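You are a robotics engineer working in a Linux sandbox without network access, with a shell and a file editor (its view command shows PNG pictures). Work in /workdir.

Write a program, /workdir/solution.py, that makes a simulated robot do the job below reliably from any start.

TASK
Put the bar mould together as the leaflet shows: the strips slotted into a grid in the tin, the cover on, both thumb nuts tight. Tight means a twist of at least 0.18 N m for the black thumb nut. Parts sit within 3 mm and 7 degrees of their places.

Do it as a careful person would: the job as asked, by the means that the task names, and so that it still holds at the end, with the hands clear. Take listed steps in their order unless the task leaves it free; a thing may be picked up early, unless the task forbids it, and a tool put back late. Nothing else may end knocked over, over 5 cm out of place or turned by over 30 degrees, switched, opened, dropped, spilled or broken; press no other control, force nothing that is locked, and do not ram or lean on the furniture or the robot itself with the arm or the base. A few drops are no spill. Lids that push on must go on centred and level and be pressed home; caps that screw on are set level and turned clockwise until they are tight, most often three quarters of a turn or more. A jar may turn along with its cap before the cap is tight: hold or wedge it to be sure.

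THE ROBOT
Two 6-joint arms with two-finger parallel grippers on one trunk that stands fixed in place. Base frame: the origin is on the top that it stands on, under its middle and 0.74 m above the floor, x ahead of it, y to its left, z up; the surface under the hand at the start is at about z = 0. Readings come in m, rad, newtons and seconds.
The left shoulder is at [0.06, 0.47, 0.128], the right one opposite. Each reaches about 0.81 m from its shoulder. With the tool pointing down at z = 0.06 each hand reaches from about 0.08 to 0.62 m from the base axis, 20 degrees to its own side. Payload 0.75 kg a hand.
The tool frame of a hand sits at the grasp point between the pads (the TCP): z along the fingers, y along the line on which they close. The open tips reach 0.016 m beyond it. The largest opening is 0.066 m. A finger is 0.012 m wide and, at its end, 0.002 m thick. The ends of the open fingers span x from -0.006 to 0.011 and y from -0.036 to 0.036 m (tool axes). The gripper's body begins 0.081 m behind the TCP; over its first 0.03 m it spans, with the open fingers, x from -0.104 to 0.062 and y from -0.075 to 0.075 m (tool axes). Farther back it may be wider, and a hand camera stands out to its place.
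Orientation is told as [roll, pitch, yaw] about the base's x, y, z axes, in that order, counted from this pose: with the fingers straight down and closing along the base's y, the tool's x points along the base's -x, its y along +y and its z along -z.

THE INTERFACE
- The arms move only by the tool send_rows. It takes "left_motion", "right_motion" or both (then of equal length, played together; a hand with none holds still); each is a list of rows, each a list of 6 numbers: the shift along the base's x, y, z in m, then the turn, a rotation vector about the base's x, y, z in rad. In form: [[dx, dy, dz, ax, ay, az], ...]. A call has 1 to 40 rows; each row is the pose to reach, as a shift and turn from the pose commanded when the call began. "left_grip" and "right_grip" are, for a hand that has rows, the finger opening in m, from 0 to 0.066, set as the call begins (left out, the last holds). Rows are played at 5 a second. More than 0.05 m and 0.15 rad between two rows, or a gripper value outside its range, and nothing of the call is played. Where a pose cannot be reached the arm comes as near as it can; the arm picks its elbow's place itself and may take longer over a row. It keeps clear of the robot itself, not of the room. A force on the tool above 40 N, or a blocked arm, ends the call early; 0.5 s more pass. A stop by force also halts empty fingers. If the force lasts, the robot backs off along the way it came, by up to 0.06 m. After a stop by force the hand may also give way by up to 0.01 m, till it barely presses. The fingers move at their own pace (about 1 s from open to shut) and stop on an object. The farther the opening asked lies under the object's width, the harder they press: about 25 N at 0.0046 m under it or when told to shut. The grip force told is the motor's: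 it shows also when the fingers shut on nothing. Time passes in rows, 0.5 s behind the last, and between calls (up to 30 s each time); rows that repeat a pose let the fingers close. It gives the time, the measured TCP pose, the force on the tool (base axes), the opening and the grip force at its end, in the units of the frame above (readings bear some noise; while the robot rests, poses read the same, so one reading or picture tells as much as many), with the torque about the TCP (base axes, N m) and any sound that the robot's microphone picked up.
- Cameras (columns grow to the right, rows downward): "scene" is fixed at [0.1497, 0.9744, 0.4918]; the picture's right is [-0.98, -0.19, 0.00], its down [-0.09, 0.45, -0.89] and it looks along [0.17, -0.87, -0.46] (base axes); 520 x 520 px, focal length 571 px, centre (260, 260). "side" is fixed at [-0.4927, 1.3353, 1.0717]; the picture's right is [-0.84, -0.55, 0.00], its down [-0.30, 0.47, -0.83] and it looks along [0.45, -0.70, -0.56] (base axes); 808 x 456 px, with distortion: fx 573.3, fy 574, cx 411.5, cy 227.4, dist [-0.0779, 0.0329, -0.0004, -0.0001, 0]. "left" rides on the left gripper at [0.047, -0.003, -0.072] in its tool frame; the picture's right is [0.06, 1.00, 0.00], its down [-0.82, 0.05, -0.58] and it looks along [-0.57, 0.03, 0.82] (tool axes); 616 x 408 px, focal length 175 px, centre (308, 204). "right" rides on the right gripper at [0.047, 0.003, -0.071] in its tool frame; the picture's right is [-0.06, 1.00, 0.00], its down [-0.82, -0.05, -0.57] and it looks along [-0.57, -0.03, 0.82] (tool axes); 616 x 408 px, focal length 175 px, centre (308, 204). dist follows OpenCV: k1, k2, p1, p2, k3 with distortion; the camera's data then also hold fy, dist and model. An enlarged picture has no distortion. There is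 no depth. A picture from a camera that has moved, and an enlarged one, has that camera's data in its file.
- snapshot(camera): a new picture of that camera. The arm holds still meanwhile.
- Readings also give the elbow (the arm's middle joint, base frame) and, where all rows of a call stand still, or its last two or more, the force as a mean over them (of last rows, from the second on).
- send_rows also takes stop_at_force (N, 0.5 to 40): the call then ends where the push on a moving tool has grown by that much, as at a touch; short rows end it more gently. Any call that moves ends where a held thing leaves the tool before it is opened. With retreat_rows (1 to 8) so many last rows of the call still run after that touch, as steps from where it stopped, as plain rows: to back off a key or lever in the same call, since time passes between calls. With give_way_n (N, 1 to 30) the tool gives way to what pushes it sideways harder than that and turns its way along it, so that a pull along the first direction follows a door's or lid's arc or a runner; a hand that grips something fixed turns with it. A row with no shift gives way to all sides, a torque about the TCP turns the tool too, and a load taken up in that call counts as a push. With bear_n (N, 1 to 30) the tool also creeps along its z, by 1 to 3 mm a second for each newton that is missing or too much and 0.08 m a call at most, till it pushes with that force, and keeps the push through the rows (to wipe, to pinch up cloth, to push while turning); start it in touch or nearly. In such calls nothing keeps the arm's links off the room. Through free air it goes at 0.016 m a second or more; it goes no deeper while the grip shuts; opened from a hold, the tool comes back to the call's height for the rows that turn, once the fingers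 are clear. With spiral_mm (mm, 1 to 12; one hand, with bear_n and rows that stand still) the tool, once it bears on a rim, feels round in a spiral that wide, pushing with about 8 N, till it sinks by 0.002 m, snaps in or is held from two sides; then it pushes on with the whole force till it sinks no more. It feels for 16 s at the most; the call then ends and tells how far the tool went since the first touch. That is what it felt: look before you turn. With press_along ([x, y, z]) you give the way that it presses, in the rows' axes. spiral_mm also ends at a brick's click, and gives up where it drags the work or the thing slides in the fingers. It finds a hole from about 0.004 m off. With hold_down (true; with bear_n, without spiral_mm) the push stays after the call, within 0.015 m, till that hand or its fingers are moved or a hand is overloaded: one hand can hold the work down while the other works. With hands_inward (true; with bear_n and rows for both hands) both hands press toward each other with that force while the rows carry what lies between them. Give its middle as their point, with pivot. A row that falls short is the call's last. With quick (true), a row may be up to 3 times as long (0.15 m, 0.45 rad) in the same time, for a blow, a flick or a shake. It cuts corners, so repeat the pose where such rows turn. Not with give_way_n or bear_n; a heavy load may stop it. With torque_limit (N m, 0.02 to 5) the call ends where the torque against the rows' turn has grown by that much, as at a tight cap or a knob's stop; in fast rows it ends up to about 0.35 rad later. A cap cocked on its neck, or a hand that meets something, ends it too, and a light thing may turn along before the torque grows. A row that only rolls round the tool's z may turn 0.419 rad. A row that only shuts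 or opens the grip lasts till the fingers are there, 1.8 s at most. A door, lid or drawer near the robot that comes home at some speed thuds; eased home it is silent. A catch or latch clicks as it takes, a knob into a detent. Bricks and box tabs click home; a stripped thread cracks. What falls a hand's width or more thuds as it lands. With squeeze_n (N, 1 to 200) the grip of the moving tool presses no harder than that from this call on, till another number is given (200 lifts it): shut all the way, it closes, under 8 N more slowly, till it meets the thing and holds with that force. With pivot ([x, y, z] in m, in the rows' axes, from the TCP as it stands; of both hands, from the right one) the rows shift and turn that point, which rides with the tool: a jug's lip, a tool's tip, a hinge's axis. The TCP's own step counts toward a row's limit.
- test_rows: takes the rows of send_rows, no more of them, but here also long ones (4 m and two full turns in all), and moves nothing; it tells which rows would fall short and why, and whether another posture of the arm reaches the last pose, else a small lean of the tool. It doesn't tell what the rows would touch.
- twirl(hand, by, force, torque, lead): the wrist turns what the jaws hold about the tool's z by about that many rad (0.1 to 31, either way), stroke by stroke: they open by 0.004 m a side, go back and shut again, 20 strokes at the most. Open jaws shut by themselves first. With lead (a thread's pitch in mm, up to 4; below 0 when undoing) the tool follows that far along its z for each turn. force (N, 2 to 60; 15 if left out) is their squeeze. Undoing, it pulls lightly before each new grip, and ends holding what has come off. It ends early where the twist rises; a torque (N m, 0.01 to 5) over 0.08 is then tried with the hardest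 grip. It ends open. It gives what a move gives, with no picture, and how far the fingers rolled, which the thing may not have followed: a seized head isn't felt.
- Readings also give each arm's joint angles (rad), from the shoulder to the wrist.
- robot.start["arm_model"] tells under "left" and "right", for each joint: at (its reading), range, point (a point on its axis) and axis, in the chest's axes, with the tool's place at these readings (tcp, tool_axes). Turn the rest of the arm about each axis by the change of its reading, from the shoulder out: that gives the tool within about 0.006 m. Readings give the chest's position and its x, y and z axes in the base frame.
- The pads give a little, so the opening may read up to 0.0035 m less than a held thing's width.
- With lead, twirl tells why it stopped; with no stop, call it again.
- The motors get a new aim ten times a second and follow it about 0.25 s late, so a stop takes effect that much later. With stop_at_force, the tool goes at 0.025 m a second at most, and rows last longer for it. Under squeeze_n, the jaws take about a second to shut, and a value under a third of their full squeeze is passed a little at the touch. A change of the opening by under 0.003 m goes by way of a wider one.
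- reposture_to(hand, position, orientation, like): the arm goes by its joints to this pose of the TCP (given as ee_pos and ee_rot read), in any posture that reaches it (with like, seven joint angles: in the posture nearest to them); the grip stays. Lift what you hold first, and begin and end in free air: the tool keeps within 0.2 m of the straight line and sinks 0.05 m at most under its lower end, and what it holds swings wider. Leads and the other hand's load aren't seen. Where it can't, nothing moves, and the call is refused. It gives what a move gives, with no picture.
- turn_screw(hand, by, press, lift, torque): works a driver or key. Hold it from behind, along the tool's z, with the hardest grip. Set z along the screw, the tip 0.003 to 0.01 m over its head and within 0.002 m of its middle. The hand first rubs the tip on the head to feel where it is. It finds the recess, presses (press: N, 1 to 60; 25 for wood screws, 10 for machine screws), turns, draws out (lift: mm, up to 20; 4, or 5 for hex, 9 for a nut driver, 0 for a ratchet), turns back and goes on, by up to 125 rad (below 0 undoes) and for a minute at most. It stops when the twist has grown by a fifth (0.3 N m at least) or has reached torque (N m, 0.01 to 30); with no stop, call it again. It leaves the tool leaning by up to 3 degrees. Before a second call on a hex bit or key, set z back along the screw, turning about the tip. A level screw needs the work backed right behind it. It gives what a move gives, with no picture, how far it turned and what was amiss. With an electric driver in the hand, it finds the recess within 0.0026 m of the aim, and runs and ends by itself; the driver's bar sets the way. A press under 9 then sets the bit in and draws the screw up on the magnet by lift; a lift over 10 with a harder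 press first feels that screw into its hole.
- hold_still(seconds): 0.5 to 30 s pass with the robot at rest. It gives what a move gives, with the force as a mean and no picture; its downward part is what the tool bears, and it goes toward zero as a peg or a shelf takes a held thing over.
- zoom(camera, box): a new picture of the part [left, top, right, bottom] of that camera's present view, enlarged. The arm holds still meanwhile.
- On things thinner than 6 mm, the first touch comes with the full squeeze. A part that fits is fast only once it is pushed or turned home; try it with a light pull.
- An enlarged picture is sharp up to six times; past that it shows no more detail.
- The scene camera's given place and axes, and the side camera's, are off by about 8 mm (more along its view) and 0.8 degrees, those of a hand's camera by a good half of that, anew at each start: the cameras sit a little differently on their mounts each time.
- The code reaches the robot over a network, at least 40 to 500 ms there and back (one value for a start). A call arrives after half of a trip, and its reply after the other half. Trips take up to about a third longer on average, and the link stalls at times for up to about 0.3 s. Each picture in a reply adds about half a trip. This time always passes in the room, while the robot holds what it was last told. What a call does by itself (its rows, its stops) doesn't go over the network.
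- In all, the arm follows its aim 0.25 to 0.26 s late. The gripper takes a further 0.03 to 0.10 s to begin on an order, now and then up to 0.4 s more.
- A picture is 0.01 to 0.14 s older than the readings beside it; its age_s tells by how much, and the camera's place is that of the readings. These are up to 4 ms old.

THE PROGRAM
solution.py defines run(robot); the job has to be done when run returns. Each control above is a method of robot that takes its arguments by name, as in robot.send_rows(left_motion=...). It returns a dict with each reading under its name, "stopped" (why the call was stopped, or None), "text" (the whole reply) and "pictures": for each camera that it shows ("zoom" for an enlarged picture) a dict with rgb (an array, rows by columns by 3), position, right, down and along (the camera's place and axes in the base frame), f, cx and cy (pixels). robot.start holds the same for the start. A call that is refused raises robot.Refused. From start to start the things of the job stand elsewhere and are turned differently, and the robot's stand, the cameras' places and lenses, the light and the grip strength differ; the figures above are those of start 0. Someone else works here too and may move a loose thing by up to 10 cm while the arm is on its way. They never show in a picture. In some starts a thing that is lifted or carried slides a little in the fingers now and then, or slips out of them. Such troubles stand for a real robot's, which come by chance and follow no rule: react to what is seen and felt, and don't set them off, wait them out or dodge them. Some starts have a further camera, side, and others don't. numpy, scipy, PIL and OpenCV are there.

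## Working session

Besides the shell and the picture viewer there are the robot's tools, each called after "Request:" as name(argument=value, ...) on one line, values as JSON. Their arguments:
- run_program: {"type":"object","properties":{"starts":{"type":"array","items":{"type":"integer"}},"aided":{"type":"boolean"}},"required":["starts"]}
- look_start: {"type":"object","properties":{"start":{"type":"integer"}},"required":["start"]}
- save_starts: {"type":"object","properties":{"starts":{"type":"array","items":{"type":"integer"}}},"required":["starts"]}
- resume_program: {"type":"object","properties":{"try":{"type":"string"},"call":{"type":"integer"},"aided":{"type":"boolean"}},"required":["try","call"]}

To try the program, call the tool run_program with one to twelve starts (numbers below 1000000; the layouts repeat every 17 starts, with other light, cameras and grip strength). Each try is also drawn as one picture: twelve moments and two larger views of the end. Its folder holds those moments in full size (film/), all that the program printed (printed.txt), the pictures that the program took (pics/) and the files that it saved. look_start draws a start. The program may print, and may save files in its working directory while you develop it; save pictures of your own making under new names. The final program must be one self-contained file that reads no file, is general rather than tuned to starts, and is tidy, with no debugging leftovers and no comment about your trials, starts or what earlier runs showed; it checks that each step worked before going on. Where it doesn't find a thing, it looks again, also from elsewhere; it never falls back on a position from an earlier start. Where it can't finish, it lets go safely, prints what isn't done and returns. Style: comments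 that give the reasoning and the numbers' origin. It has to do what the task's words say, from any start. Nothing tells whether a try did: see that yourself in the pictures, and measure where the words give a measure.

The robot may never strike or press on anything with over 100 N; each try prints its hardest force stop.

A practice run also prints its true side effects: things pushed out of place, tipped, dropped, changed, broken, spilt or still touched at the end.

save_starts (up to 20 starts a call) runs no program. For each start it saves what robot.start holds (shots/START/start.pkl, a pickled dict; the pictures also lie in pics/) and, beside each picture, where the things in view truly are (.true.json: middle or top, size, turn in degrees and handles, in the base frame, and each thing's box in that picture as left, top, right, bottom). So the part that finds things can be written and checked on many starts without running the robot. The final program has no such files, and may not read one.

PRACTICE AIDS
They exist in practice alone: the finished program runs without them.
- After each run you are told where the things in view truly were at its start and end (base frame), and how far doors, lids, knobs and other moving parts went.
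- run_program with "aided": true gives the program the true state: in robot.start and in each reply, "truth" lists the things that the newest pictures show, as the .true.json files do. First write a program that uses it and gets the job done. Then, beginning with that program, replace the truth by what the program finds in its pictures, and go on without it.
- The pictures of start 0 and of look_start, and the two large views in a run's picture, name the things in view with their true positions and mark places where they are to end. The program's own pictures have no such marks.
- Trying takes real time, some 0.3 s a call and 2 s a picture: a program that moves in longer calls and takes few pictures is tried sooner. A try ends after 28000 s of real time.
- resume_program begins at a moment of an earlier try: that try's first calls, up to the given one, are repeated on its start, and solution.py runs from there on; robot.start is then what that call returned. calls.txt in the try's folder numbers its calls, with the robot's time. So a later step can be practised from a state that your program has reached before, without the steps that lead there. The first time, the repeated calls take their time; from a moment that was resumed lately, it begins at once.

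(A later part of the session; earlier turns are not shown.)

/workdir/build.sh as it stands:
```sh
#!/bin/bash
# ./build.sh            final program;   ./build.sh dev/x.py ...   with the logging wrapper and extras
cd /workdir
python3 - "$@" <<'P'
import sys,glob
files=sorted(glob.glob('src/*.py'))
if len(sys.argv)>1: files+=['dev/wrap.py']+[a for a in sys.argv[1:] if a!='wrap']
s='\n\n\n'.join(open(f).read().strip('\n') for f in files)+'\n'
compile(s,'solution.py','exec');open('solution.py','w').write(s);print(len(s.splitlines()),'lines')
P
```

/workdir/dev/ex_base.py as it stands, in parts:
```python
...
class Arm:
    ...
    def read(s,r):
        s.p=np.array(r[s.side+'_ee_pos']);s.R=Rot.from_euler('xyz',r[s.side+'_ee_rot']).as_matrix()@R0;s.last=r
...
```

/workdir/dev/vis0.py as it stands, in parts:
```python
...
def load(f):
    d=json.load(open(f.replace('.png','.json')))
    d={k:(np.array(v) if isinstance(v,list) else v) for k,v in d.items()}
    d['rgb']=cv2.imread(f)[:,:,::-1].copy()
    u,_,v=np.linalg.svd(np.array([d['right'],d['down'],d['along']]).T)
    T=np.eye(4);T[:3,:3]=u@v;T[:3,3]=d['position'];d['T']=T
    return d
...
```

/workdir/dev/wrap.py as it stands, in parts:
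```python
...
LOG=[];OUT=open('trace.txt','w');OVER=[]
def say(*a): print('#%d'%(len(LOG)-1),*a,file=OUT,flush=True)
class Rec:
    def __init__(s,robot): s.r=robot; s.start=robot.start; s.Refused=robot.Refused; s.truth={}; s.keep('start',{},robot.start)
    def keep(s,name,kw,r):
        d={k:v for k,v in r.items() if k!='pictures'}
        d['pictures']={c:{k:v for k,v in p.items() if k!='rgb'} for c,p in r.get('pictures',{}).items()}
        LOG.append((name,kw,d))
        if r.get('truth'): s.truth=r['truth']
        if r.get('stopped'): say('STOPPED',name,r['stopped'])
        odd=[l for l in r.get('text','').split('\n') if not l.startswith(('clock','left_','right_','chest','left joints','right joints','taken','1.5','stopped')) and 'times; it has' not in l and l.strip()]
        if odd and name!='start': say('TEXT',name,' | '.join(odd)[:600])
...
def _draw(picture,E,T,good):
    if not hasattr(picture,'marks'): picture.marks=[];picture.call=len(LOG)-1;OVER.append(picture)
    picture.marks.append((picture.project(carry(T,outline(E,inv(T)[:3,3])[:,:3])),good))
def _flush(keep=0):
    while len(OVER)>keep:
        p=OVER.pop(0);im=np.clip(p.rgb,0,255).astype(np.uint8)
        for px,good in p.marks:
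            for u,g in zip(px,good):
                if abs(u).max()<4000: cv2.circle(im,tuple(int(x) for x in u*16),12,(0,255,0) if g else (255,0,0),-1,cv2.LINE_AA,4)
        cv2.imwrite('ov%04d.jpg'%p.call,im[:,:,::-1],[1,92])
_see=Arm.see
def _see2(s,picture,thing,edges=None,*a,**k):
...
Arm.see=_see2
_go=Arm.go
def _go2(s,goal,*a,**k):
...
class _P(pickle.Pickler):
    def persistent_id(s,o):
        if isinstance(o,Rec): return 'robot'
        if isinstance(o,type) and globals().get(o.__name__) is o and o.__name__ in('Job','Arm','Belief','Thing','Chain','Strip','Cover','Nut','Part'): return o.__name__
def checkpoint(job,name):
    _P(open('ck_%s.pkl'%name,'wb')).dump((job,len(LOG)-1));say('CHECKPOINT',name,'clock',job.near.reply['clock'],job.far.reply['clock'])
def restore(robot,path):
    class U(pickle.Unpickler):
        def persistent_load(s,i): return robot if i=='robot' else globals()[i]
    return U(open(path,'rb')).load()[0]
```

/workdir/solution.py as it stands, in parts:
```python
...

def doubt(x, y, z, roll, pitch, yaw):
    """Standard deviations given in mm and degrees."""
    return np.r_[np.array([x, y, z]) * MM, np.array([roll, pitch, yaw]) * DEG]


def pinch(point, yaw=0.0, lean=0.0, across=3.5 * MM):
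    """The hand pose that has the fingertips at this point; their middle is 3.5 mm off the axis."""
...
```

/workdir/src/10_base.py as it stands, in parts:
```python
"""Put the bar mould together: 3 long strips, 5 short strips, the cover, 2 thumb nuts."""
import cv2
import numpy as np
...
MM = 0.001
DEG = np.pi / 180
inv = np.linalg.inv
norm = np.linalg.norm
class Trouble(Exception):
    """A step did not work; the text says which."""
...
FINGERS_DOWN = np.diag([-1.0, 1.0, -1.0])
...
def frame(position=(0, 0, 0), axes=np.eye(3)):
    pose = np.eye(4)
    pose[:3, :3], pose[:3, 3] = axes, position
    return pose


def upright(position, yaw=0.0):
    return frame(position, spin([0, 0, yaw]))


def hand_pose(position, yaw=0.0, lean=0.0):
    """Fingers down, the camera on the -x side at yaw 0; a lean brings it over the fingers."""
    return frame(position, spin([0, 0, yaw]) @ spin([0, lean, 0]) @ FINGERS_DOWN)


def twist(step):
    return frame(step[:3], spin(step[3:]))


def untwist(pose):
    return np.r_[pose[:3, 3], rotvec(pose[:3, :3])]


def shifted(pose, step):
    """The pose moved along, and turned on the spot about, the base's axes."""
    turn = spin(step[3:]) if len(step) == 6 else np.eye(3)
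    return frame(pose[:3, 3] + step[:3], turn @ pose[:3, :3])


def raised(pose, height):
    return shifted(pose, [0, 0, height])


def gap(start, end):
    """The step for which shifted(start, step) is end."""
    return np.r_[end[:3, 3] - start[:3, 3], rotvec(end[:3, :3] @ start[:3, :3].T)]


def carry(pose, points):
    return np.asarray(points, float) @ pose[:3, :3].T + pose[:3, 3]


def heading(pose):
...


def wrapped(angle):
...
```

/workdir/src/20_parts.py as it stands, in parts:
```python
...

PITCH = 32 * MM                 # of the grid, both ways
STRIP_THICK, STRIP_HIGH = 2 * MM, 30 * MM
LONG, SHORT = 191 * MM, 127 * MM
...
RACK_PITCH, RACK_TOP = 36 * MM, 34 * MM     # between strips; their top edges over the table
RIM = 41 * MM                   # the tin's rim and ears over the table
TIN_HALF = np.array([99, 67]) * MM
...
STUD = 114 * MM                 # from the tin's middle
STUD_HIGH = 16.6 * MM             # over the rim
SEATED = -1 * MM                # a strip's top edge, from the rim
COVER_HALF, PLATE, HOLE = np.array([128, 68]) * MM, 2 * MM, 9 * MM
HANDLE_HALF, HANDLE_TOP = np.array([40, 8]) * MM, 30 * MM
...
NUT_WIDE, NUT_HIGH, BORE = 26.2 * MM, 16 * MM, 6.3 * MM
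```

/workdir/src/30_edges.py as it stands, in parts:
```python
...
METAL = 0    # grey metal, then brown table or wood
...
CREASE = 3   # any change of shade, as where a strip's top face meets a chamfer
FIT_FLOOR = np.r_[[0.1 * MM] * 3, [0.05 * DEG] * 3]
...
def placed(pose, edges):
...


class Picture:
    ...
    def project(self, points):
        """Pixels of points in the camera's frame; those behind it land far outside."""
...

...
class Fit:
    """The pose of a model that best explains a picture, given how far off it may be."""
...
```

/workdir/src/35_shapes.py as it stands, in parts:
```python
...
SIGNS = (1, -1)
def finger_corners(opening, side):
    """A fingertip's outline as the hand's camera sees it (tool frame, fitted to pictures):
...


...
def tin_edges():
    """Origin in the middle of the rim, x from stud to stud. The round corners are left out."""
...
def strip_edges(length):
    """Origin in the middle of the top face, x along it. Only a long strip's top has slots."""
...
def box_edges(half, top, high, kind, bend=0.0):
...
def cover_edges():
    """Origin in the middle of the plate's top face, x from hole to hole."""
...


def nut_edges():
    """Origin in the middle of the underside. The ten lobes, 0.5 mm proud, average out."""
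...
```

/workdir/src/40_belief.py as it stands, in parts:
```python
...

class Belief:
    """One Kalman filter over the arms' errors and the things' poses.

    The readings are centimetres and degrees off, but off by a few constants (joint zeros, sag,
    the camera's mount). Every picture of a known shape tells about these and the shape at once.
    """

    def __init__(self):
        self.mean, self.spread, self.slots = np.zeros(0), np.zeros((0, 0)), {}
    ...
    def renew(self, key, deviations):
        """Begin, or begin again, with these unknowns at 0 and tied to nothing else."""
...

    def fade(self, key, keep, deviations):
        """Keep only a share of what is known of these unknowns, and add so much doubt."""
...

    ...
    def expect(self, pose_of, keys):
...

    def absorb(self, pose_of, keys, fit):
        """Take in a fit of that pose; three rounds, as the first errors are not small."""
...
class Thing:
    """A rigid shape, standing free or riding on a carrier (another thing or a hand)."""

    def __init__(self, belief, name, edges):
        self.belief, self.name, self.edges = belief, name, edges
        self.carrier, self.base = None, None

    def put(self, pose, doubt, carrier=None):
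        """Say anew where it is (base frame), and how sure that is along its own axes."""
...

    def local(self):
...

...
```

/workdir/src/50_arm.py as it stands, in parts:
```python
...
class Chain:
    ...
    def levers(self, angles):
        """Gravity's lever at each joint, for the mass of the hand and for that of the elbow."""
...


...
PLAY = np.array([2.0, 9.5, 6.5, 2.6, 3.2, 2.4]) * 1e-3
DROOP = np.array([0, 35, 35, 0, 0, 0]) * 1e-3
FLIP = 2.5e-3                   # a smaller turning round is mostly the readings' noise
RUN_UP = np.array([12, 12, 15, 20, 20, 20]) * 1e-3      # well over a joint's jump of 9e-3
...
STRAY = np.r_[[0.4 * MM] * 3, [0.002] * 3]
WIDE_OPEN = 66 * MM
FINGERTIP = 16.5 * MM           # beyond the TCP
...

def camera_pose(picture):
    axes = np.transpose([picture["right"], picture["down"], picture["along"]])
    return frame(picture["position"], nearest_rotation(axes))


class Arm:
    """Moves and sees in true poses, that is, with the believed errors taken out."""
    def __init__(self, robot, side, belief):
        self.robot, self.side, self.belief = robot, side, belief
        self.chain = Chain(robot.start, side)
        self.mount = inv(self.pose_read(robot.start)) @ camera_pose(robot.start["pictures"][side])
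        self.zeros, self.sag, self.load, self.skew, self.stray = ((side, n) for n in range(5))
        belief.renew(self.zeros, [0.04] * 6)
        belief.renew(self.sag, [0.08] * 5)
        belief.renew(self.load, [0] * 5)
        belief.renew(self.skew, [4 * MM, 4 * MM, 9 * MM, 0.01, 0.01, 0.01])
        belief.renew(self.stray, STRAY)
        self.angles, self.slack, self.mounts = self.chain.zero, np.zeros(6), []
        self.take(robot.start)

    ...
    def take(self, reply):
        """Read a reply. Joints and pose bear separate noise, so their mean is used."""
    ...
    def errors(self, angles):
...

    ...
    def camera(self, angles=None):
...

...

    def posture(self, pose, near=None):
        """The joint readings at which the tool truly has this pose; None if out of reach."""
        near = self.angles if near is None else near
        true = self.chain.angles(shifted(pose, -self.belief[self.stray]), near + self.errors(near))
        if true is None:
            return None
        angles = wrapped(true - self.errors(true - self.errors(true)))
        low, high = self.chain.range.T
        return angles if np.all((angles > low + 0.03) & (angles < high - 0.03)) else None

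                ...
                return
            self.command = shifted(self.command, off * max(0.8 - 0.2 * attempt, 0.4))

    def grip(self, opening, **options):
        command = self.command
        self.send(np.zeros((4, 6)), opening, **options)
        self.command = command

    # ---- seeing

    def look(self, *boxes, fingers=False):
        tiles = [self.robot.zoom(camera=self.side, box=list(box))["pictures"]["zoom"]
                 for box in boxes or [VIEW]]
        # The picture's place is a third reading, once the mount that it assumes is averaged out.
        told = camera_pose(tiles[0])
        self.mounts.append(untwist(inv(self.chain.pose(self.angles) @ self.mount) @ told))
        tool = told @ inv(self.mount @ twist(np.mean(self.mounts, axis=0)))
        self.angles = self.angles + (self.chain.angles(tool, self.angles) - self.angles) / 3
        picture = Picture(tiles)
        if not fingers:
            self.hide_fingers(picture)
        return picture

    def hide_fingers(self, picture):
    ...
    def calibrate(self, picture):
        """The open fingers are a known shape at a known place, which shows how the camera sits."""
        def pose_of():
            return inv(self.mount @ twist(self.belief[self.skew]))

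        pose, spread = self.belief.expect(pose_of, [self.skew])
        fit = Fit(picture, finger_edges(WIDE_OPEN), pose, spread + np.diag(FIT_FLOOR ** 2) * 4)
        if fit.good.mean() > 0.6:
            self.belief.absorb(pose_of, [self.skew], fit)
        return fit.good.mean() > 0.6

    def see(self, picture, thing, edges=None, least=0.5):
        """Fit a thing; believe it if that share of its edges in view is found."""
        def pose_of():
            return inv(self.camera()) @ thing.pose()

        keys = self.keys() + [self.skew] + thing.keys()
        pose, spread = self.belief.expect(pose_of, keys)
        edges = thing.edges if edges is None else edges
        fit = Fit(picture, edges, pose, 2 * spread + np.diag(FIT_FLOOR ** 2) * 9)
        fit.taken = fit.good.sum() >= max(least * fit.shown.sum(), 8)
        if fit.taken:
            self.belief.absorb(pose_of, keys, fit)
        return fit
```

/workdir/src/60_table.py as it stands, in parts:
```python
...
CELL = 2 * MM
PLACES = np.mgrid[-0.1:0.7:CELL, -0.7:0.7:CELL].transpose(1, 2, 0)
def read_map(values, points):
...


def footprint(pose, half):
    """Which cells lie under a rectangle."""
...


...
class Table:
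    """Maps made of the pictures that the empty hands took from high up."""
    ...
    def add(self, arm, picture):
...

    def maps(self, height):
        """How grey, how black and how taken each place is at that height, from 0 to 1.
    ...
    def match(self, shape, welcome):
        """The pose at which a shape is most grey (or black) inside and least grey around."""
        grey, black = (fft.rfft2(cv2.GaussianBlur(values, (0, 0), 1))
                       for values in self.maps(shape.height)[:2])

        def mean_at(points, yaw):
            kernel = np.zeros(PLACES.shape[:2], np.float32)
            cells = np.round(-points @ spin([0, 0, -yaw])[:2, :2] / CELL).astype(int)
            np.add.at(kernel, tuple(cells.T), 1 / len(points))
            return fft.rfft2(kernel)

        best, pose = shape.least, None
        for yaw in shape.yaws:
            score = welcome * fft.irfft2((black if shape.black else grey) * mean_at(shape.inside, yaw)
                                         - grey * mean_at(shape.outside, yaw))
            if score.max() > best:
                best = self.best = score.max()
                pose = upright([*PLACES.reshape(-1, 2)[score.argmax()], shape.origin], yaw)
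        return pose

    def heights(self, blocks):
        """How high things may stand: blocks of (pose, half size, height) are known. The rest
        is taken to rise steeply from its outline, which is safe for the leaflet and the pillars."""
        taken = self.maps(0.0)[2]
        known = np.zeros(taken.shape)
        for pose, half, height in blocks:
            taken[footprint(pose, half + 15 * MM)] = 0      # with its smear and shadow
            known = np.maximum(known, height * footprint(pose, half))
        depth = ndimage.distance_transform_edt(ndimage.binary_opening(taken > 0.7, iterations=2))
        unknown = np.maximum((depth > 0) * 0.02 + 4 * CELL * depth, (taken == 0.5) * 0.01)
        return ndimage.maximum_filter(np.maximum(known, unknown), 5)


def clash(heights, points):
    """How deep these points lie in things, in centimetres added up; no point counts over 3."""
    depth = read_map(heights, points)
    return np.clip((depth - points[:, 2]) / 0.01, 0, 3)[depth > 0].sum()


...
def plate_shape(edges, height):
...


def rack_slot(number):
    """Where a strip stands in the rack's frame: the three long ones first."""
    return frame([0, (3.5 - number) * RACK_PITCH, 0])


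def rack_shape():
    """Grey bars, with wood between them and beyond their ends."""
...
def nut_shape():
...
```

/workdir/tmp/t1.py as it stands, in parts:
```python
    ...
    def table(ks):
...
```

```bash
cd /workdir; python3 - <<'P'
s=open('src/50_arm.py').read()
a=s.index('    def posture(');b=s.index('    # ---- seeing')
s=s[:a]+'''    def posture(self, pose, near=None, spare=0.03):
        """The joint readings at which the tool truly has this pose, with so many rad to spare."""
        near = self.angles if near is None else near
        true = self.chain.angles(shifted(pose, -self.belief[self.stray]), near + self.errors(near))
        if true is not None:
            angles = wrapped(true - self.errors(true - self.errors(true)))
            low, high = self.chain.range.T
            if np.all((angles > low + spare) & (angles < high - spare)) \\
                    and true[2] > STRETCHED + 3 * spare:
                return angles
        raise Trouble(f"the {self.side} arm does not reach {pose[:3, 3].round(3)}")

    def distance(self, point):
        return norm(point[:2] - self.shoulder[:2])

    # ---- planning

    def route(self, first, goal, step, turn=0.09):
        """Postures from first to goal, along a straight line that does not cut in toward the
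        shoulder. The tool turns as the joints would, which keeps the wrist within its range."""
        start, last = self.pose(first), self.posture(goal, first)
        ends = np.array([start[:3, 3], goal[:3, 3]]) - self.shoulder
        count = int(max(norm(ends[1] - ends[0]) / step, np.abs(last - first).max() / turn,
                        norm(gap(start, goal)[3:]) / turn)) + 1
        postures = [first]
        for share in np.arange(1, count + 1) / count:
            point = ends[0] + share * (ends[1] - ends[0])
            point[:2] *= max(norm(ends[:, :2], axis=1).min() / norm(point[:2]), 1)
            axes = self.pose(first + share * (last - first))[:3, :3]
            postures.append(self.posture(frame(self.shoulder + point, axes), postures[-1]))
        return postures[1:]

    def reaches(self, pose):
        """With enough to spare for corrections: 0.15 rad a joint, about 15 mm of stretch."""
        try:
            self.posture(aloft(pose), self.posture(pose, spare=0.15), spare=0.1)
        except Trouble:
            return False
        return True

    def can(self, *goals):
        """Whether the robot, which keeps clear of itself, would travel to these poses in turn."""
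        postures, rows = [self.angles], [np.zeros(6)]
        try:
            for goal in goals:
                inward = (self.shoulder - goal[:3, 3]) * [1, 1, 0] / self.distance(goal[:3, 3])
                margin = shifted(goal, 6 * MM * inward - [0, 0, 4 * MM])
                for station in (*stations(self.pose(postures[-1]), goal), margin):
                    postures += self.route(postures[-1], station, 0.15, 0.8)
        except Trouble:
            return False
        for angles in postures[1:]:
            row = gap(self.command, self.chain.pose(angles))
            beyond = row - 2 * np.pi * np.r_[0, 0, 0, row[3:]] / (norm(row[3:]) + 1e-9)
            rows.append(min(row, beyond, key=lambda candidate: norm(candidate - rows[-1])))
        answer = self.robot.test_rows(**{self.side + "_motion": np.array(rows[1:41]).tolist()})
        return "short by" not in answer["text"]

    # ---- moving

    def command_for(self, angles, slack):
        return self.chain.pose(angles + slack + DROOP * self.chain.levers(angles)[0])

    def send(self, rows, grip=None, **options):
        """Play rows. Only a torque limit that was asked for may stop them; True if it did."""
        options[self.side + "_motion"] = np.asarray(rows, float).tolist()
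        if grip is not None:
            options[self.side + "_grip"] = float(grip)
        try:
            self.take(self.robot.send_rows(**options))
        except self.robot.Refused as refusal:
            raise Trouble(f"refused: {refusal}") from None
        stopped = self.reply["stopped"]
        if stopped and not ("torque_limit" in options and "torque" in stopped):
            raise Trouble(stopped)
        if "short by" in self.reply["text"]:
            raise Trouble(f"the {self.side} arm fell short")
        return bool(stopped)

    def go(self, goal, step=25 * MM, grip=None, touching=False):
        """In a straight line, by about step a row. A move that may end in touch keeps its push."""
        postures = self.route(self.angles, goal, step)
        if len(postures) > 30:      # keeps a call under half a turn
            self.go(self.pose(postures[len(postures) // 2]), step, grip, touching)
            return self.go(goal, step, None, touching)
        commands = []
        for before, after in zip([self.angles] + postures, postures + postures[-1:]):
            self.slack = np.clip(self.slack + (after - before) * PLAY / FLIP, -PLAY, PLAY)
            commands.append(self.command_for(after, self.slack))
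        self.send([gap(self.command, pose) for pose in commands], grip)
        # A joint that overshot rests within its play.
        self.slack = np.clip(self.slack + postures[-1] - self.angles, -PLAY, PLAY)
        self.command = commands[-1] if touching else self.command_for(self.angles, self.slack)

    def travel(self, goal, grip=None):
        for station in stations(self.pose(), goal):
            self.go(station, grip=grip)

    def approach(self, goal, probes, within):
        """Come down to goal until the probes (tool frame) are that near their places sideways.

        The joints stick and slip, so a small correction misses by as much as it mends. A run-up
        in which every joint slides repeats to 0.6 mm, and its miss can be aimed off."""
        there = self.posture(goal)
        way = self.posture(raised(goal, 12 * MM)) - there
        run_up = self.pose(there + np.where(way < 0, -1, 1) * np.maximum(np.abs(way), RUN_UP))
        for attempt in range(9):
            target = raised(goal, 3 * MM * (attempt == 0))      # the first miss may be that large
            self.go(run_up, step=8 * MM, touching=attempt > 0)
            self.go(target, step=4 * MM, touching=True)
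            off = (carry(self.pose(), probes) - carry(target, probes)) * [1, 1, 0.4]
            if attempt and norm(off, axis=1).max() < within * (1 + attempt / 12):
                return
            self.command = shifted(self.command,
                                   gap(target, self.pose()) * max(0.8 - 0.2 * attempt, 0.4))

    def roll(self, wrist, step, sink=0.0, **options):
        """Turn about the tool's z till the last joint reads wrist; down is clockwise."""
        by, axis = self.angles[5] - wrist, self.command[:3, 2]
        count = int(abs(by) / step) + 1
        return self.send(np.outer(np.arange(1, count + 1) / count, np.r_[axis * sink, axis * by]),
                         **options)

    def grip(self, opening, squeeze=200):
        command = self.command
        self.send(np.zeros((1, 6)), opening, squeeze_n=squeeze)
        self.command = command

'''+s[b:]
s=s.replace('''def camera_pose(picture):''','''def aloft(pose):
    return raised(pose, max(TRAVEL - pose[2, 3], 0))


def stations(start, goal):
    """Up, across and down; a short way is gone straight."""
    way = gap(start, goal)
    if norm(way[:2]) < 10 * MM and norm(way[3:]) < 0.1:
        return [goal]
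    return [aloft(pose) for pose in (start, goal) if pose[2, 3] < TRAVEL - 8 * MM] + [goal]


def camera_pose(picture):''')
s=s.replace('''WIDE_OPEN = 66''','''STRETCHED = 0.39                # the elbow's angle at full reach
TRAVEL = 0.125                  # with the TCP this high, what it holds clears the studs by 3 cm
WIDE_OPEN = 66''')
s=s.replace('''        self.mount = inv(''','''        self.shoulder = self.chain.points[0]
        self.home = hand_pose([0.3, 0.9 * self.shoulder[1], 0.25])
        self.mount = inv(''')
s=s.replace('''self.angles, self.slack, self.mounts = self.chain.zero, np.zeros(6), []''','''self.angles, self.slack, self.mounts = self.chain.zero, np.zeros(6), []
        self.calibrated = False''')
s=s.replace('def look(self, *boxes, fingers=False):','def look(self, *boxes):')
s=s.replace('''        if not fingers:
            self.hide_fingers(picture)
''','''        if not self.calibrated and self.opening > WIDE_OPEN - MM:
            self.calibrate(picture)
        self.hide_fingers(picture)
''')
s=s.replace('''        if fit.good.mean() > 0.6:
            self.belief.absorb(pose_of, [self.skew], fit)
        return fit.good.mean() > 0.6
''','''        self.calibrated = fit.good.mean() > 0.6
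        if self.calibrated:
            self.belief.absorb(pose_of, [self.skew], fit)
''')
a=s.index('    def see(')
s=s[:a]+'''    def see(self, picture, thing, least=0.6, guessed=None):
        """Fit a thing, and believe the fit if that share of the edges in view is found.

        Where the pose was guessed from this very picture, the search keeps that near to it."""
        def pose_of():
            return inv(self.camera()) @ thing.pose()

        keys = self.keys() + [self.skew] + thing.keys()
        pose, spread = self.belief.expect(pose_of, keys)
        spread = 2 * spread + np.diag(FIT_FLOOR ** 2) * 9
        if guessed is not None:
            spread = inv(inv(spread) + np.diag(guessed ** -2.0))
        fit = Fit(picture, thing.edges, pose, spread)
        if fit.good.sum() < max(least * fit.shown.sum(), 0.15 * len(thing.edges), 8):
            return False
        self.belief.absorb(pose_of, keys, fit)
        return True

    def hide(self, picture, thing):
        into_camera = inv(self.camera()) @ thing.pose()
        pixels = picture.project(carry(into_camera, thing.edges[:, :3]))
        picture.hide(cv2.convexHull(pixels[pixels.max(1) < 5e3].astype(np.float32))[:, 0])
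'''
open('src/50_arm.py','w').write(s)

s=open('src/60_table.py').read()
s=s.replace('best = self.best = ','best = ')
a=s.index('    def heights(');b=s.index('def clash(')
s=s[:a]+'''    def heights(self, things):
        """How high things may stand. What is none of these, or was not seen, is taken to rise
        steeply from its outline, which is on the safe side for the leaflet and the pillars."""
        taken = self.maps(0.0)[2] > 0
        known = np.zeros(taken.shape)
        for thing, height in things:
            taken &= ~footprint(thing.pose(), thing.half + 10 * MM)     # with its smear
            known = np.maximum(known, height * footprint(thing.pose(), thing.half))
        taken = ndimage.binary_closing(ndimage.binary_opening(taken, iterations=2), iterations=3)
        unknown = taken * 0.02 + 4 * CELL * ndimage.distance_transform_edt(taken)
        return ndimage.maximum_filter(np.maximum(known, unknown), 5)


'''+s[b:]
s=s.replace('''    depth = read_map(heights, points)
    return np.clip((depth - points[:, 2]) / 0.01, 0, 3)[depth > 0].sum()''','''    return np.clip((read_map(heights, points) - np.maximum(points[:, 2], 0)) / 0.01, 0, 3).sum()''')
open('src/60_table.py','w').write(s)

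s=open('src/40_belief.py').read()
s=s.replace('''    def __init__(self, belief, name, edges):
        self.belief, self.name, self.edges = belief, name, edges
''','''    def __init__(self, belief, name, edges, half, shape=None):
        self.belief, self.name, self.edges = belief, name, edges
        self.half, self.shape = np.array(half), shape       # its footprint; what a search matches
''')
s=s.replace('class Belief:','''def doubt(x, y, z, roll, pitch, yaw):
    """Standard deviations given in mm and degrees."""
    return np.r_[np.array([x, y, z]) * MM, np.array([roll, pitch, yaw]) * DEG]


class Belief:''')
open('src/40_belief.py','w').write(s)
P
cat > src/65_loose.py <<'P'
# ---------------------------------------------------------------- the parts, as the hands use them

HALF_TURNS = (0, np.pi)


def pinch(point, yaw=0.0, lean=0.0):
    """The hand pose that has the fingertips at this point; their middle is 3.5 mm off the axis."""
    return hand_pose(point, yaw, lean) @ frame([-3.5 * MM, 0, -FINGERTIP])


def hand_hull(opening):
    """Points on the fingers and on the underside of the gripper's body (tool frame)."""
    fingers = [corner + share * (above - corner) for side in SIGNS for share in (0, 0.3, 0.6, 1)
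               for corner, above in finger_corners(opening, side)[[[1, 0], [2, 3]], :]]
    body = np.mgrid[-104:62:5j, -75:75:5j, -81:-81:1j].reshape(3, -1).T * MM
    return np.vstack([fingers, body])


class Part(Thing):
    """Something to pick up and seat. Each kind says:

    grips     (dislike, hand pose in its frame)     seats    its poses in the tin's frame
    opening   to come down over it                  release  to let go of it
    widths    what the shut fingers may read        probes   the points that must meet the tin
    steps     heights over the seat: just clear of it, just in, and so on, to pressed home
    creep     how it may shift in the fingers between two pictures
    aside     from where the tin is seen past it    within   how well the probes are aimed
    """

    aside, within = (0, 0, 0), 0.8 * MM

    def miss(self, place):
        """How far each probe is from where it would be at that place."""
        return carry(self.pose(), self.probes) - carry(place, self.probes)


class Strip(Part):
    opening, release, widths = 20 * MM, 12 * MM, (0.5 * MM, 4 * MM)
    steps = np.array([33, 22, 10, -2]) * MM
    creep = doubt(1, 0.2, 1, 0.1, 1, 0.2)

    def __init__(self, belief, number):
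        length = LONG if number < 3 else SHORT
        super().__init__(belief, f"strip {number + 1}", strip_edges(length), (length / 2, MM))
        self.probes = [[way * length / 2, 0, -STRIP_HIGH] for way in SIGNS]
        if length == LONG:
            seat = upright([0, (1 - number) * PITCH, SEATED])
            # The lean shows more of the slots; next to the arm's base only an end can be had.
            holds = ((16, 20), (48, 20), (48, 30), (72, 20), (72, 30), (72, 35))
        else:
            seat = upright([(number - 5) * PITCH, 0, SEATED], np.pi / 2)
            holds = ((16, 0),)      # between two long strips, so that the fingers fit into a cell
        self.seats = [seat @ upright((0, 0, 0), yaw) for yaw in HALF_TURNS]
        self.grips = [(rank, upright((0, 0, 0), yaw) @ pinch([-off * MM, 0, -12 * MM], 0, lean * DEG))
                      for rank, (off, lean) in enumerate(holds) for yaw in HALF_TURNS]


class Cover(Part):
    opening, release, widths = 40 * MM, 40 * MM, (11 * MM, 18 * MM)
    steps = np.array([STUD_HIGH + 3 * MM, 11 * MM, -4 * MM])
    creep = doubt(1, 0.3, 1, 0.5, 1, 0.3)
    probes = [[way * STUD, 0, -PLATE] for way in SIGNS]
    seats = [upright([0, 0, PLATE], yaw) for yaw in HALF_TURNS]
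    grips = [(abs(lean) / 8, pinch([0, 0, HANDLE_TOP - 16 * MM], yaw, lean * DEG))
             for lean in (0, -12, 12, -24) for yaw in HALF_TURNS]
    aside = (-60 * MM, 30 * MM, 0)

    def __init__(self, belief):
        super().__init__(belief, "the cover", cover_edges(), COVER_HALF,
                         plate_shape(box_edges(COVER_HALF, 0, PLATE, METAL), PLATE))


class Nut(Part):
    opening, release, widths = 42 * MM, 42 * MM, (23 * MM, 28.5 * MM)
    steps = np.array([STUD_HIGH - PLATE - THREAD + 3 * MM, -1.5 * MM])
    creep = doubt(0.7, 0.7, 0.7, 0.5, 1, 0.1)
    probes, within = [[0, 0, 0]], 0.6 * MM
    # The pads lie on the lobes, 10 mm up, and the tool's axis goes through the nut's middle.
    grips = [(abs(lean) / 5, hand_pose([0, 0, 10 * MM], yaw * DEG, lean * DEG)
              @ frame([0, 0, 6 * MM - FINGERTIP])) for lean in (0, -20, 20) for yaw in range(0, 360, 15)]

    def __init__(self, belief, number):
        super().__init__(belief, f"thumb nut {number + 1}", nut_edges(), [NUT_WIDE / 2] * 2,
                         nut_shape())
        self.seats = [upright([SIGNS[number] * STUD, 0, PLATE + THREAD], yaw * DEG)
                      for yaw in range(0, 360, 30)]
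P
cat >> src/20_parts.py <<'P'
THREAD, LEAD = 6 * MM, 1 * MM   # a nut drops to this height over the cover; its sink for a turn
NEST_HALF, RACK_HALF = np.array([130, 85]) * MM, np.array([110, 160]) * MM
P
cat > src/70_job.py <<'P'
# ---------------------------------------------------------------- the job

LOOKOUTS = ((0.33, 0.17), (0.33, 0.43), (0.16, 0.25), (0.3, -0.05), (0.4, -0.2), (0.2, -0.25),
            (0.45, 0.1), (0.18, 0.08), (0.33, -0.43))       # places on the table to look at
GUESSED = doubt(8, 8, 25, 5, 5, 3)      # a match in the maps, as the camera has it
ON_TABLE = doubt(40, 40, 0.4, 0.1, 0.1, 10)
JOSTLED = doubt(0.4, 0.4, 0, 0, 0, 0.15)        # the tin has a millimetre of play in its nest
TOLERANCE = 2.5 * MM
WOUND = 2.8                     # the wrist's reading at the start of a stroke
TIGHT = 0.3                     # N m; 0.18 is asked, and the wrist's friction may read as 0.1


class Job:
    def __init__(self, robot):
        self.belief = belief = Belief()
        self.arms = [Arm(robot, side, belief) for side in ("left", "right")]
        self.near = self.landmark = self.held = None
        self.table = Table()
        self.tin = Thing(belief, "the tin", tin_edges(), NEST_HALF, plate_shape(tin_edges(), RIM))
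        self.strips = [Strip(belief, number) for number in range(8)]
        self.cover = Cover(belief)
        self.nuts = [Nut(belief, number) for number in range(2)]
        self.rack = Thing(belief, "the rack", np.vstack(
            [placed(rack_slot(number), strip.edges) for number, strip in enumerate(self.strips)]),
            RACK_HALF, rack_shape())
        self.left_to_do = [*self.strips, self.cover, *self.nuts]

    # ---- looking

    def use(self, arm):
        """One arm works at a time; the other waits high up on its own side."""
        for other in self.arms:
            if other is not arm and norm(gap(other.pose(), other.home)[:3]) > 0.06:
                other.travel(other.home)

    def survey(self, point):
        """Add a picture from over this place to the maps."""
        arm = min(self.arms, key=lambda arm: arm.distance(point) - 0.1 * (arm is self.near))
        self.use(arm)
        outward = (point[:2] - arm.shoulder[:2]) / arm.distance(point)
        # The camera looks ahead of the hand; keep within reach and off the trunk's pole.
        x, y = arm.shoulder[:2] + outward * np.clip(arm.distance(point) - 0.04, 0.24, 0.48)
        arm.travel(hand_pose([max(x, 0.2), y, 0.22], np.arctan2(outward[1], outward[0])), WIDE_OPEN)
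        picture = arm.look()
        self.table.add(arm, picture)
        if self.landmark:
            arm.see(picture, self.landmark, least=0.7)
        return arm, picture

    def find(self, thing):
        """Look at the best match in the maps from above and fit it; else look from elsewhere."""
        for _ in range(2):
            welcome = np.ones(PLACES.shape[:2])
            if self.landmark:   # the other job's kit lies farther off
                welcome = np.exp(-norm(PLACES - self.tin.pose()[:2, 3], axis=-1) ** 2) \
                    * ~footprint(self.tin.pose(), TIN_HALF)
            for lookout in LOOKOUTS:
                for _ in range(3):
                    guess = self.table.match(thing.shape, welcome)
                    if guess is None:
                        break
                    arm, picture = self.survey(guess[:3, 3])
                    again = self.table.match(thing.shape, welcome * footprint(guess, 0.04))
                    if again is not None:
                        thing.put(again, ON_TABLE)
                        if arm.see(picture, thing, least=0.75, guessed=GUESSED):
                            return arm
                        welcome = welcome * (1 - 0.5 * footprint(again, 0.03))
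                self.survey(np.array(lookout))
        raise Trouble(f"{thing.name} was not found")

    def set_up(self):
        """Find the tin, learn the arm's errors by looking at it from several sides, find the rack."""
        self.find(self.tin)
        self.landmark, middle = self.tin, self.tin.pose()[:3, 3]
        self.near = arm = min(self.arms, key=lambda arm: arm.distance(middle))
        self.use(arm)
        for yaw, lean, height in ((0, 0, 0.09), (90, 20, 0.1), (-60, 15, 0.12)):
            arm.travel(hand_pose(middle + [0, 0, height], np.sign(arm.shoulder[1]) * yaw * DEG,
                                 lean * DEG), WIDE_OPEN)
            arm.see(arm.look(), self.tin)
        self.find(self.rack)
        for number, strip in enumerate(self.strips):
            strip.put(self.rack.pose() @ rack_slot(number), doubt(1.5, 1, 0.5, 1, 0.2, 0.4), self.rack)

    # ---- planning

    def heights(self, part):
        return self.table.heights([(self.tin, RIM + STUD_HIGH), (self.rack, RACK_TOP), (part, 0)])

    def plan(self, arm, part, places):
        """The best grip, and the best of the places, that the arm gets through with."""
        heights = None if isinstance(part, Strip) else self.heights(part)

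        def dislike(hand):
            if not arm.reaches(hand):
                return np.inf
            wrist = abs(arm.posture(hand)[5])
            return 0.3 * wrist + (heights is not None and clash(heights, carry(hand, hand_hull(part.opening))))

        self.use(arm)
        options = [(rank + dislike(part.pose() @ grip), grip) for rank, grip in part.grips]
        for cost, grip in sorted(options, key=lambda option: option[0]):
            if cost < np.inf and arm.can(part.pose() @ grip):
                ends = [(rank + dislike(pose @ grip), pose, place) for rank, pose, place in places]
                for cost, pose, place in sorted(ends, key=lambda end: end[0])[:4]:
                    if cost < np.inf and arm.can(part.pose() @ grip, pose @ grip):
                        return grip, place
        return None

    def bare_places(self, part):
        """Free places on the table from which the near arm could take the part, best first."""
        heights, start = self.heights(part), part.pose()
        area = np.mgrid[-1:1:17j, -1:1:9j, 0:0:1j].reshape(3, -1).T * np.r_[part.half + 12 * MM, 0]
        turns = range(-90, 91, 15) if part is self.cover else [0]
        places = []
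        for x, y in np.mgrid[0.16:0.42:0.02, -0.2:0.2:0.02].reshape(2, -1).T:
            for turn in turns:
                pose = upright([x, y, part.shape.origin], heading(start) + turn * DEG)
                if self.near.distance(pose[:3, 3]) < 0.64 and not clash(heights, carry(pose, area)):
                    way = sum(clash(heights, carry(raised(shifted(start, gap(start, pose) * share), 0.09), area))
                              for share in (0.25, 0.5, 0.75))
                    stretch = max(arm.distance(pose[:3, 3]) for arm in self.arms)
                    places.append((50 * stretch + abs(turn) / 90 + way, pose, pose))
        places.sort(key=lambda place: place[0])
        return list(islice((place for place in places
                            if any(self.near.reaches(place[1] @ grip) for _, grip in part.grips)), 12))

    # ---- handling

    def pick(self, arm, part, grip):
        """Come down on the part, looking on the way, since someone may have moved it."""
        arm.travel(raised(part.pose() @ grip, 85 * MM), part.opening)
        for height, step in ((28 * MM, 15 * MM), (0, 5 * MM), (None, None)):
            self.belief.fade(part, 1, doubt(0.5, 0.5, 0, 0, 0, 0.2))
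            if not arm.see(arm.look(), part, least=0.5):
                raise Trouble(f"{part.name} is not where it was")
            if step:
                arm.go(raised(part.pose() @ grip, height), step)
        arm.grip(0)
        # The pads draw the part into their plane; within it the part stays as it stood.
        off = untwist(inv(arm.pose()) @ part.pose() @ grip) * [1, 0, 1, 0, 1, 0]
        part.put(arm.pose() @ twist(off) @ inv(grip), np.maximum(part.creep, doubt(0, 0.4, 0, 0.4, 0, 0.5)), arm)
        self.held = part
        if part is self.cover:      # a quarter of a kilogram
            self.belief.renew(arm.load, [0.015] * 4 + [0])
        arm.go(raised(arm.pose(), 28 * MM), step=8 * MM)
        arm.go(aloft(arm.pose()))
        self.check_hold(arm, part)

    def check_hold(self, arm, part):
        """See how the part lies in the fingers now, and the tin beyond it."""
        if not part.widths[0] < arm.opening < part.widths[1]:
            raise Trouble(f"{part.name} is not in the fingers")
        picture = arm.look()
        self.belief.fade(part, 1, part.creep)
        arm.see(picture, part, least=0.4)
        if not isinstance(part, Strip):
            arm.hide(picture, part)
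        arm.see(picture, self.landmark, least=0.5)

    def lower(self, arm, part, place, aside, within):
        """Bring the held part over place() and down into it, step by step."""
        def goal(height):
            return raised(place(), height) @ inv(part.local())

        clear, *steps = part.steps
        arm.travel(shifted(goal(clear + 25 * MM), aside))
        self.check_hold(arm, part)
        arm.go(goal(clear + 20 * MM))
        for _ in range(3):
            arm.approach(goal(clear), carry(part.local(), part.probes), within)
            self.check_hold(arm, part)
            if norm(part.miss(raised(place(), clear)) * [1, 1, 0.4], axis=1).max() < 2 * within:
                break
        for height in steps:
            arm.go(goal(height), step=3 * MM, touching=True)
            if part.miss(raised(place(), max(height, 0)))[:, 2].mean() > 4 * MM:
                raise Trouble(f"{part.name} does not go in")

    def let_go(self, arm, part, pose, carrier=None):
        arm.grip(part.release)
        self.belief.renew(arm.load, [0] * 5)
        self.held = None
        part.put(pose, doubt(1.5, 1.5, 2, 1, 1, 0.5), carrier)
        arm.go(raised(arm.pose(), 30 * MM), step=8 * MM)

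    def relay(self, part):
        """The far arm brings a part to where the near arm reaches it."""
        arm = next(arm for arm in self.arms if arm is not self.near)
        for lookout in ((0.3, 0.03), (0.22, -0.1)):
            self.survey(np.array(lookout))
        plan = self.plan(arm, part, self.bare_places(part))
        if plan is None:
            raise Trouble(f"no arm gets {part.name} to the tin")
        grip, place = plan
        self.pick(arm, part, grip)
        self.lower(arm, part, lambda: place, (0, 0, 0), 3 * MM)
        self.let_go(arm, part, place)
        self.survey(place[:3, 3])

    def seat(self, part):
        arm, tin = self.near, self.tin
        for _ in range(3):
            if part.shape:
                self.find(part)
            plan = self.plan(arm, part, [(0, tin.pose() @ seat, seat) for seat in part.seats])
            if plan:
                break
            self.relay(part)
        else:
            raise Trouble(f"no arm gets {part.name} to the tin")
        grip, seat = plan
        self.pick(arm, part, grip)
        self.lower(arm, part, lambda: tin.pose() @ seat, part.aside, part.within)
        self.let_go(arm, part, tin.pose() @ seat, tin)
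        self.belief.fade(tin, 1, JOSTLED)
        if part is self.cover:
            self.landmark = part
        if part not in self.nuts:
            arm.go(raised(arm.pose(), 50 * MM))
        picture = arm.look()
        if part is not self.landmark:
            arm.see(picture, self.landmark)
        if not arm.see(picture, part) or norm(part.miss(tin.pose() @ seat), axis=1).max() > TOLERANCE:
            raise Trouble(f"{part.name} does not sit in its place")

    def tighten(self, nut):
        """Run the nut down lightly and fast; do the last turn slowly, with the hardest grip."""
        arm, stops = self.near, 0
        for _ in range(25):
            arm.roll(WOUND, 0.3)
            picture = arm.look()
            self.belief.fade(nut, 1, doubt(0.3, 0.3, 0.7, 0.2, 0.2, 0))
            if not arm.see(picture, nut):
                raise Trouble(f"{nut.name} is not on its stud")
            height = nut.local()[2, 3] - PLATE
            centred = hand_pose(nut.pose()[:3, 3] + [0, 0, 4 * MM + FINGERTIP], heading(arm.pose() @ frame(axes=FINGERS_DOWN)))
            for _ in range(3):
                if np.abs(gap(centred, arm.pose()) / [1.5, 1.5, 1.5, 30, 30, 1e3]).max() > MM:
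                    arm.go(centred, step=5 * MM)
            last = stops or height < 1.6 * LEAD
            arm.grip(0, 200 if last else 15)
            if not nut.widths[0] < arm.opening < nut.widths[1]:
                raise Trouble(f"{nut.name} is not in the fingers")
            if last:
                step = 0.03 if stops > 1 else 0.06
                stopped = arm.roll(arm.angles[5] - 39 * step, step, torque_limit=TIGHT)
            else:
                stopped = arm.roll(-WOUND, 0.3, LEAD * WOUND / np.pi, torque_limit=0.22)
            turned = WOUND - arm.angles[5]
            arm.grip(nut.release)
            stops = max(stops, last) + 1 if stopped else 0
            if stops > 2 and turned < 0.5 and height < 1.5 * MM:
                arm.go(raised(arm.pose(), 30 * MM), step=8 * MM)
                return
        raise Trouble(f"{nut.name} does not get tight")

    def back_off(self):
        for arm in self.arms:
            if arm.pose()[2, 3] < TRAVEL:
                arm.go(aloft(arm.pose()), step=8 * MM)

    def put_in(self, part):
        for attempt in range(3):
            try:
                self.seat(part)
                if part in self.nuts:
                    self.tighten(part)
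                return
            except Trouble as trouble:
                print(trouble)
                self.back_off()
                if self.held or part.carrier is self.tin:
                    raise
        raise Trouble("gave up")


def run(robot):
    job = Job(robot)
    try:
        job.set_up()
        while job.left_to_do:
            job.put_in(job.left_to_do[0])
            print(job.left_to_do.pop(0).name, "is in place")
    except Trouble as trouble:
        print(f"Stopped: {trouble}. Not done:", ", ".join(part.name for part in job.left_to_do))
    job.use(None)
P
sed -i 's/^import cv2$/from itertools import islice\n\nimport cv2/' src/10_base.py
python3 - <<'P'
s=open('/workdir/dev/wrap.py').read()
a=s.index('_see=Arm.see');b=s.index('_go=Arm.go')
s=s[:a]+'''_Fit=Fit.__init__;LAST=[None]
def _Fit2(s,*a): _Fit(s,*a);LAST[0]=s
Fit.__init__=_Fit2
def true_of(robot,thing):
    key={'st':'slotted','th':'thumb'}.get(thing.name[:2]) if not thing.name.startswith('the ') else {'the cover':'cover','the tin':'tin'}.get(thing.name)
    if not key or not robot.truth: return ''
    c=carry(thing.pose(),[0,0,{'slotted':-.015,'thumb':.008,'cover':.014,'tin':-.009}[key]])
    T=[t for t in robot.truth if key in t['name'] and (key!='tin' or 'cover' not in t['name'])]
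    if not T: return ''
    t=min(T,key=lambda t:norm(t['centre']-c))
    return 'TRUE-B %s yaw %.1f tilt %s/%.1f'%(((t['centre']-c)*1000).round(1),(t['yaw']-heading(thing.pose())/DEG+90)%180-90,t['tilt'],np.arccos(min(thing.pose()[2,2],1))/DEG)
_see=Arm.see
def _see2(s,picture,thing,*a,**k):
    ok=_see(s,picture,thing,*a,**k);f=LAST[0];E=thing.edges
    cr=E[:,9]==CREASE
    say('see',s.side[0],thing.name,'OK' if ok else 'NO','%d/%d'%(f.good.sum(),f.shown.sum()),'cr %d/%d'%(f.good[cr].sum(),f.shown[cr].sum()) if cr.any() else '','HELD' if thing.carrier is s else '','tw',(f.twist*1000).round(1),'st',(s.belief[thing]*1000).round(1),true_of(s.robot,thing))
    _draw(picture,E,f.pose,f.good);_flush(1);return ok
Arm.see=_see2
def _trace(cls,name,show=lambda r:r):
    f=getattr(cls,name)
    def g(s,*a,**k):
        if cls is Job: say('>>>',name,*[x.name for x in a if isinstance(x,Thing)],'clock',s.arms[0].robot.clock)
        r=f(s,*a,**k)
        if show: say(name,'->',show(r))
        return r
    setattr(cls,name,g)
_p=lambda P:None if P is None else ((P[:3,3]*1000).round(1),round(heading(P)/DEG))
_trace(Arm,'can');_trace(Table,'match',_p);_trace(Job,'plan',lambda r:r and (_p(r[0]),np.arccos(-r[0][2,2]).round(2),_p(r[1])));_trace(Job,'bare_places',lambda r:[(round(x[0],1),_p(x[1])) for x in r[:4]])
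for _n in ('find','pick','lower','let_go','relay','tighten','back_off'): _trace(Job,_n,None)
_roll=Arm.roll
def _roll2(s,*a,**k):
    p=s.pose();r=_roll(s,*a,**k);say('roll',a,k,r,'q6 %.2f'%s.angles[5],'w',s.opening,'T',s.reply[s.side+'_torque'],'moved',gap(p,s.pose())[:3]*1000);return r
Arm.roll=_roll2
_seat=Job.put_in
def _seat2(s,part):
    checkpoint(s,part.name.replace(' ','_'));return _seat(s,part)
Job.put_in=_seat2
_T=Trouble.__init__
def _T2(s,*a):
    _T(s,*a)
    if 'does not reach' not in a[0]: say('TROUBLE',*a)
Trouble.__init__=_T2
'''+s[b:]
s=s.replace("s.truth={}; s.keep","s.truth=[]; s.clock=0; s.keep").replace("        if r.get('truth')","        s.clock=r.get('clock',s.clock)\n        if r.get('truth')")
s=s.replace("'Strip','Cover','Nut','Part')","'Strip','Cover','Nut','Part','Table','Shape','Picture')")
s=s.replace("""def checkpoint(job,name):
    _P(open('ck_%s.pkl'%name,'wb')).dump((job,len(LOG)-1));say('CHECKPOINT',name,'clock',job.near.reply['clock'],job.far.reply['clock'])""","""def checkpoint(job,name):
    import copy,gzip
    views=job.table.views;small=[]
    for a,q,p in views:
        p=copy.copy(p);p.rgb=cv2.imencode('.jpg',p.rgb.astype(np.uint8),[1,95])[1];p.hidden=cv2.imencode('.png',p.hidden)[1];p.__dict__.pop('marks',0);small.append((a,q,p))
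    job.table.views=small
    with open('ck_%s.pkl'%name,'wb') as f: _P(f).dump((job,len(LOG)-1))
    job.table.views=views;say('CHECKPOINT',name)""")
s=s.replace("""    return U(open(path,'rb')).load()[0]""","""    job=U(open(path,'rb')).load()[0]
    for a,q,p in job.table.views: p.rgb=cv2.imdecode(p.rgb,1).astype(np.float32);p.hidden=cv2.imdecode(p.hidden,0)
    return job""")
s=s.replace("and l.strip()]","and l.strip() and 'every row' not in l]")
open('/workdir/dev/wrap.py','w').write(s)
P
./build.sh wrap; df -h /workdir | tail -1; du -sh runs
```

```text
1433 lines
/dev/vda        252G  2.2G   80G   3% /
474M	runs
```

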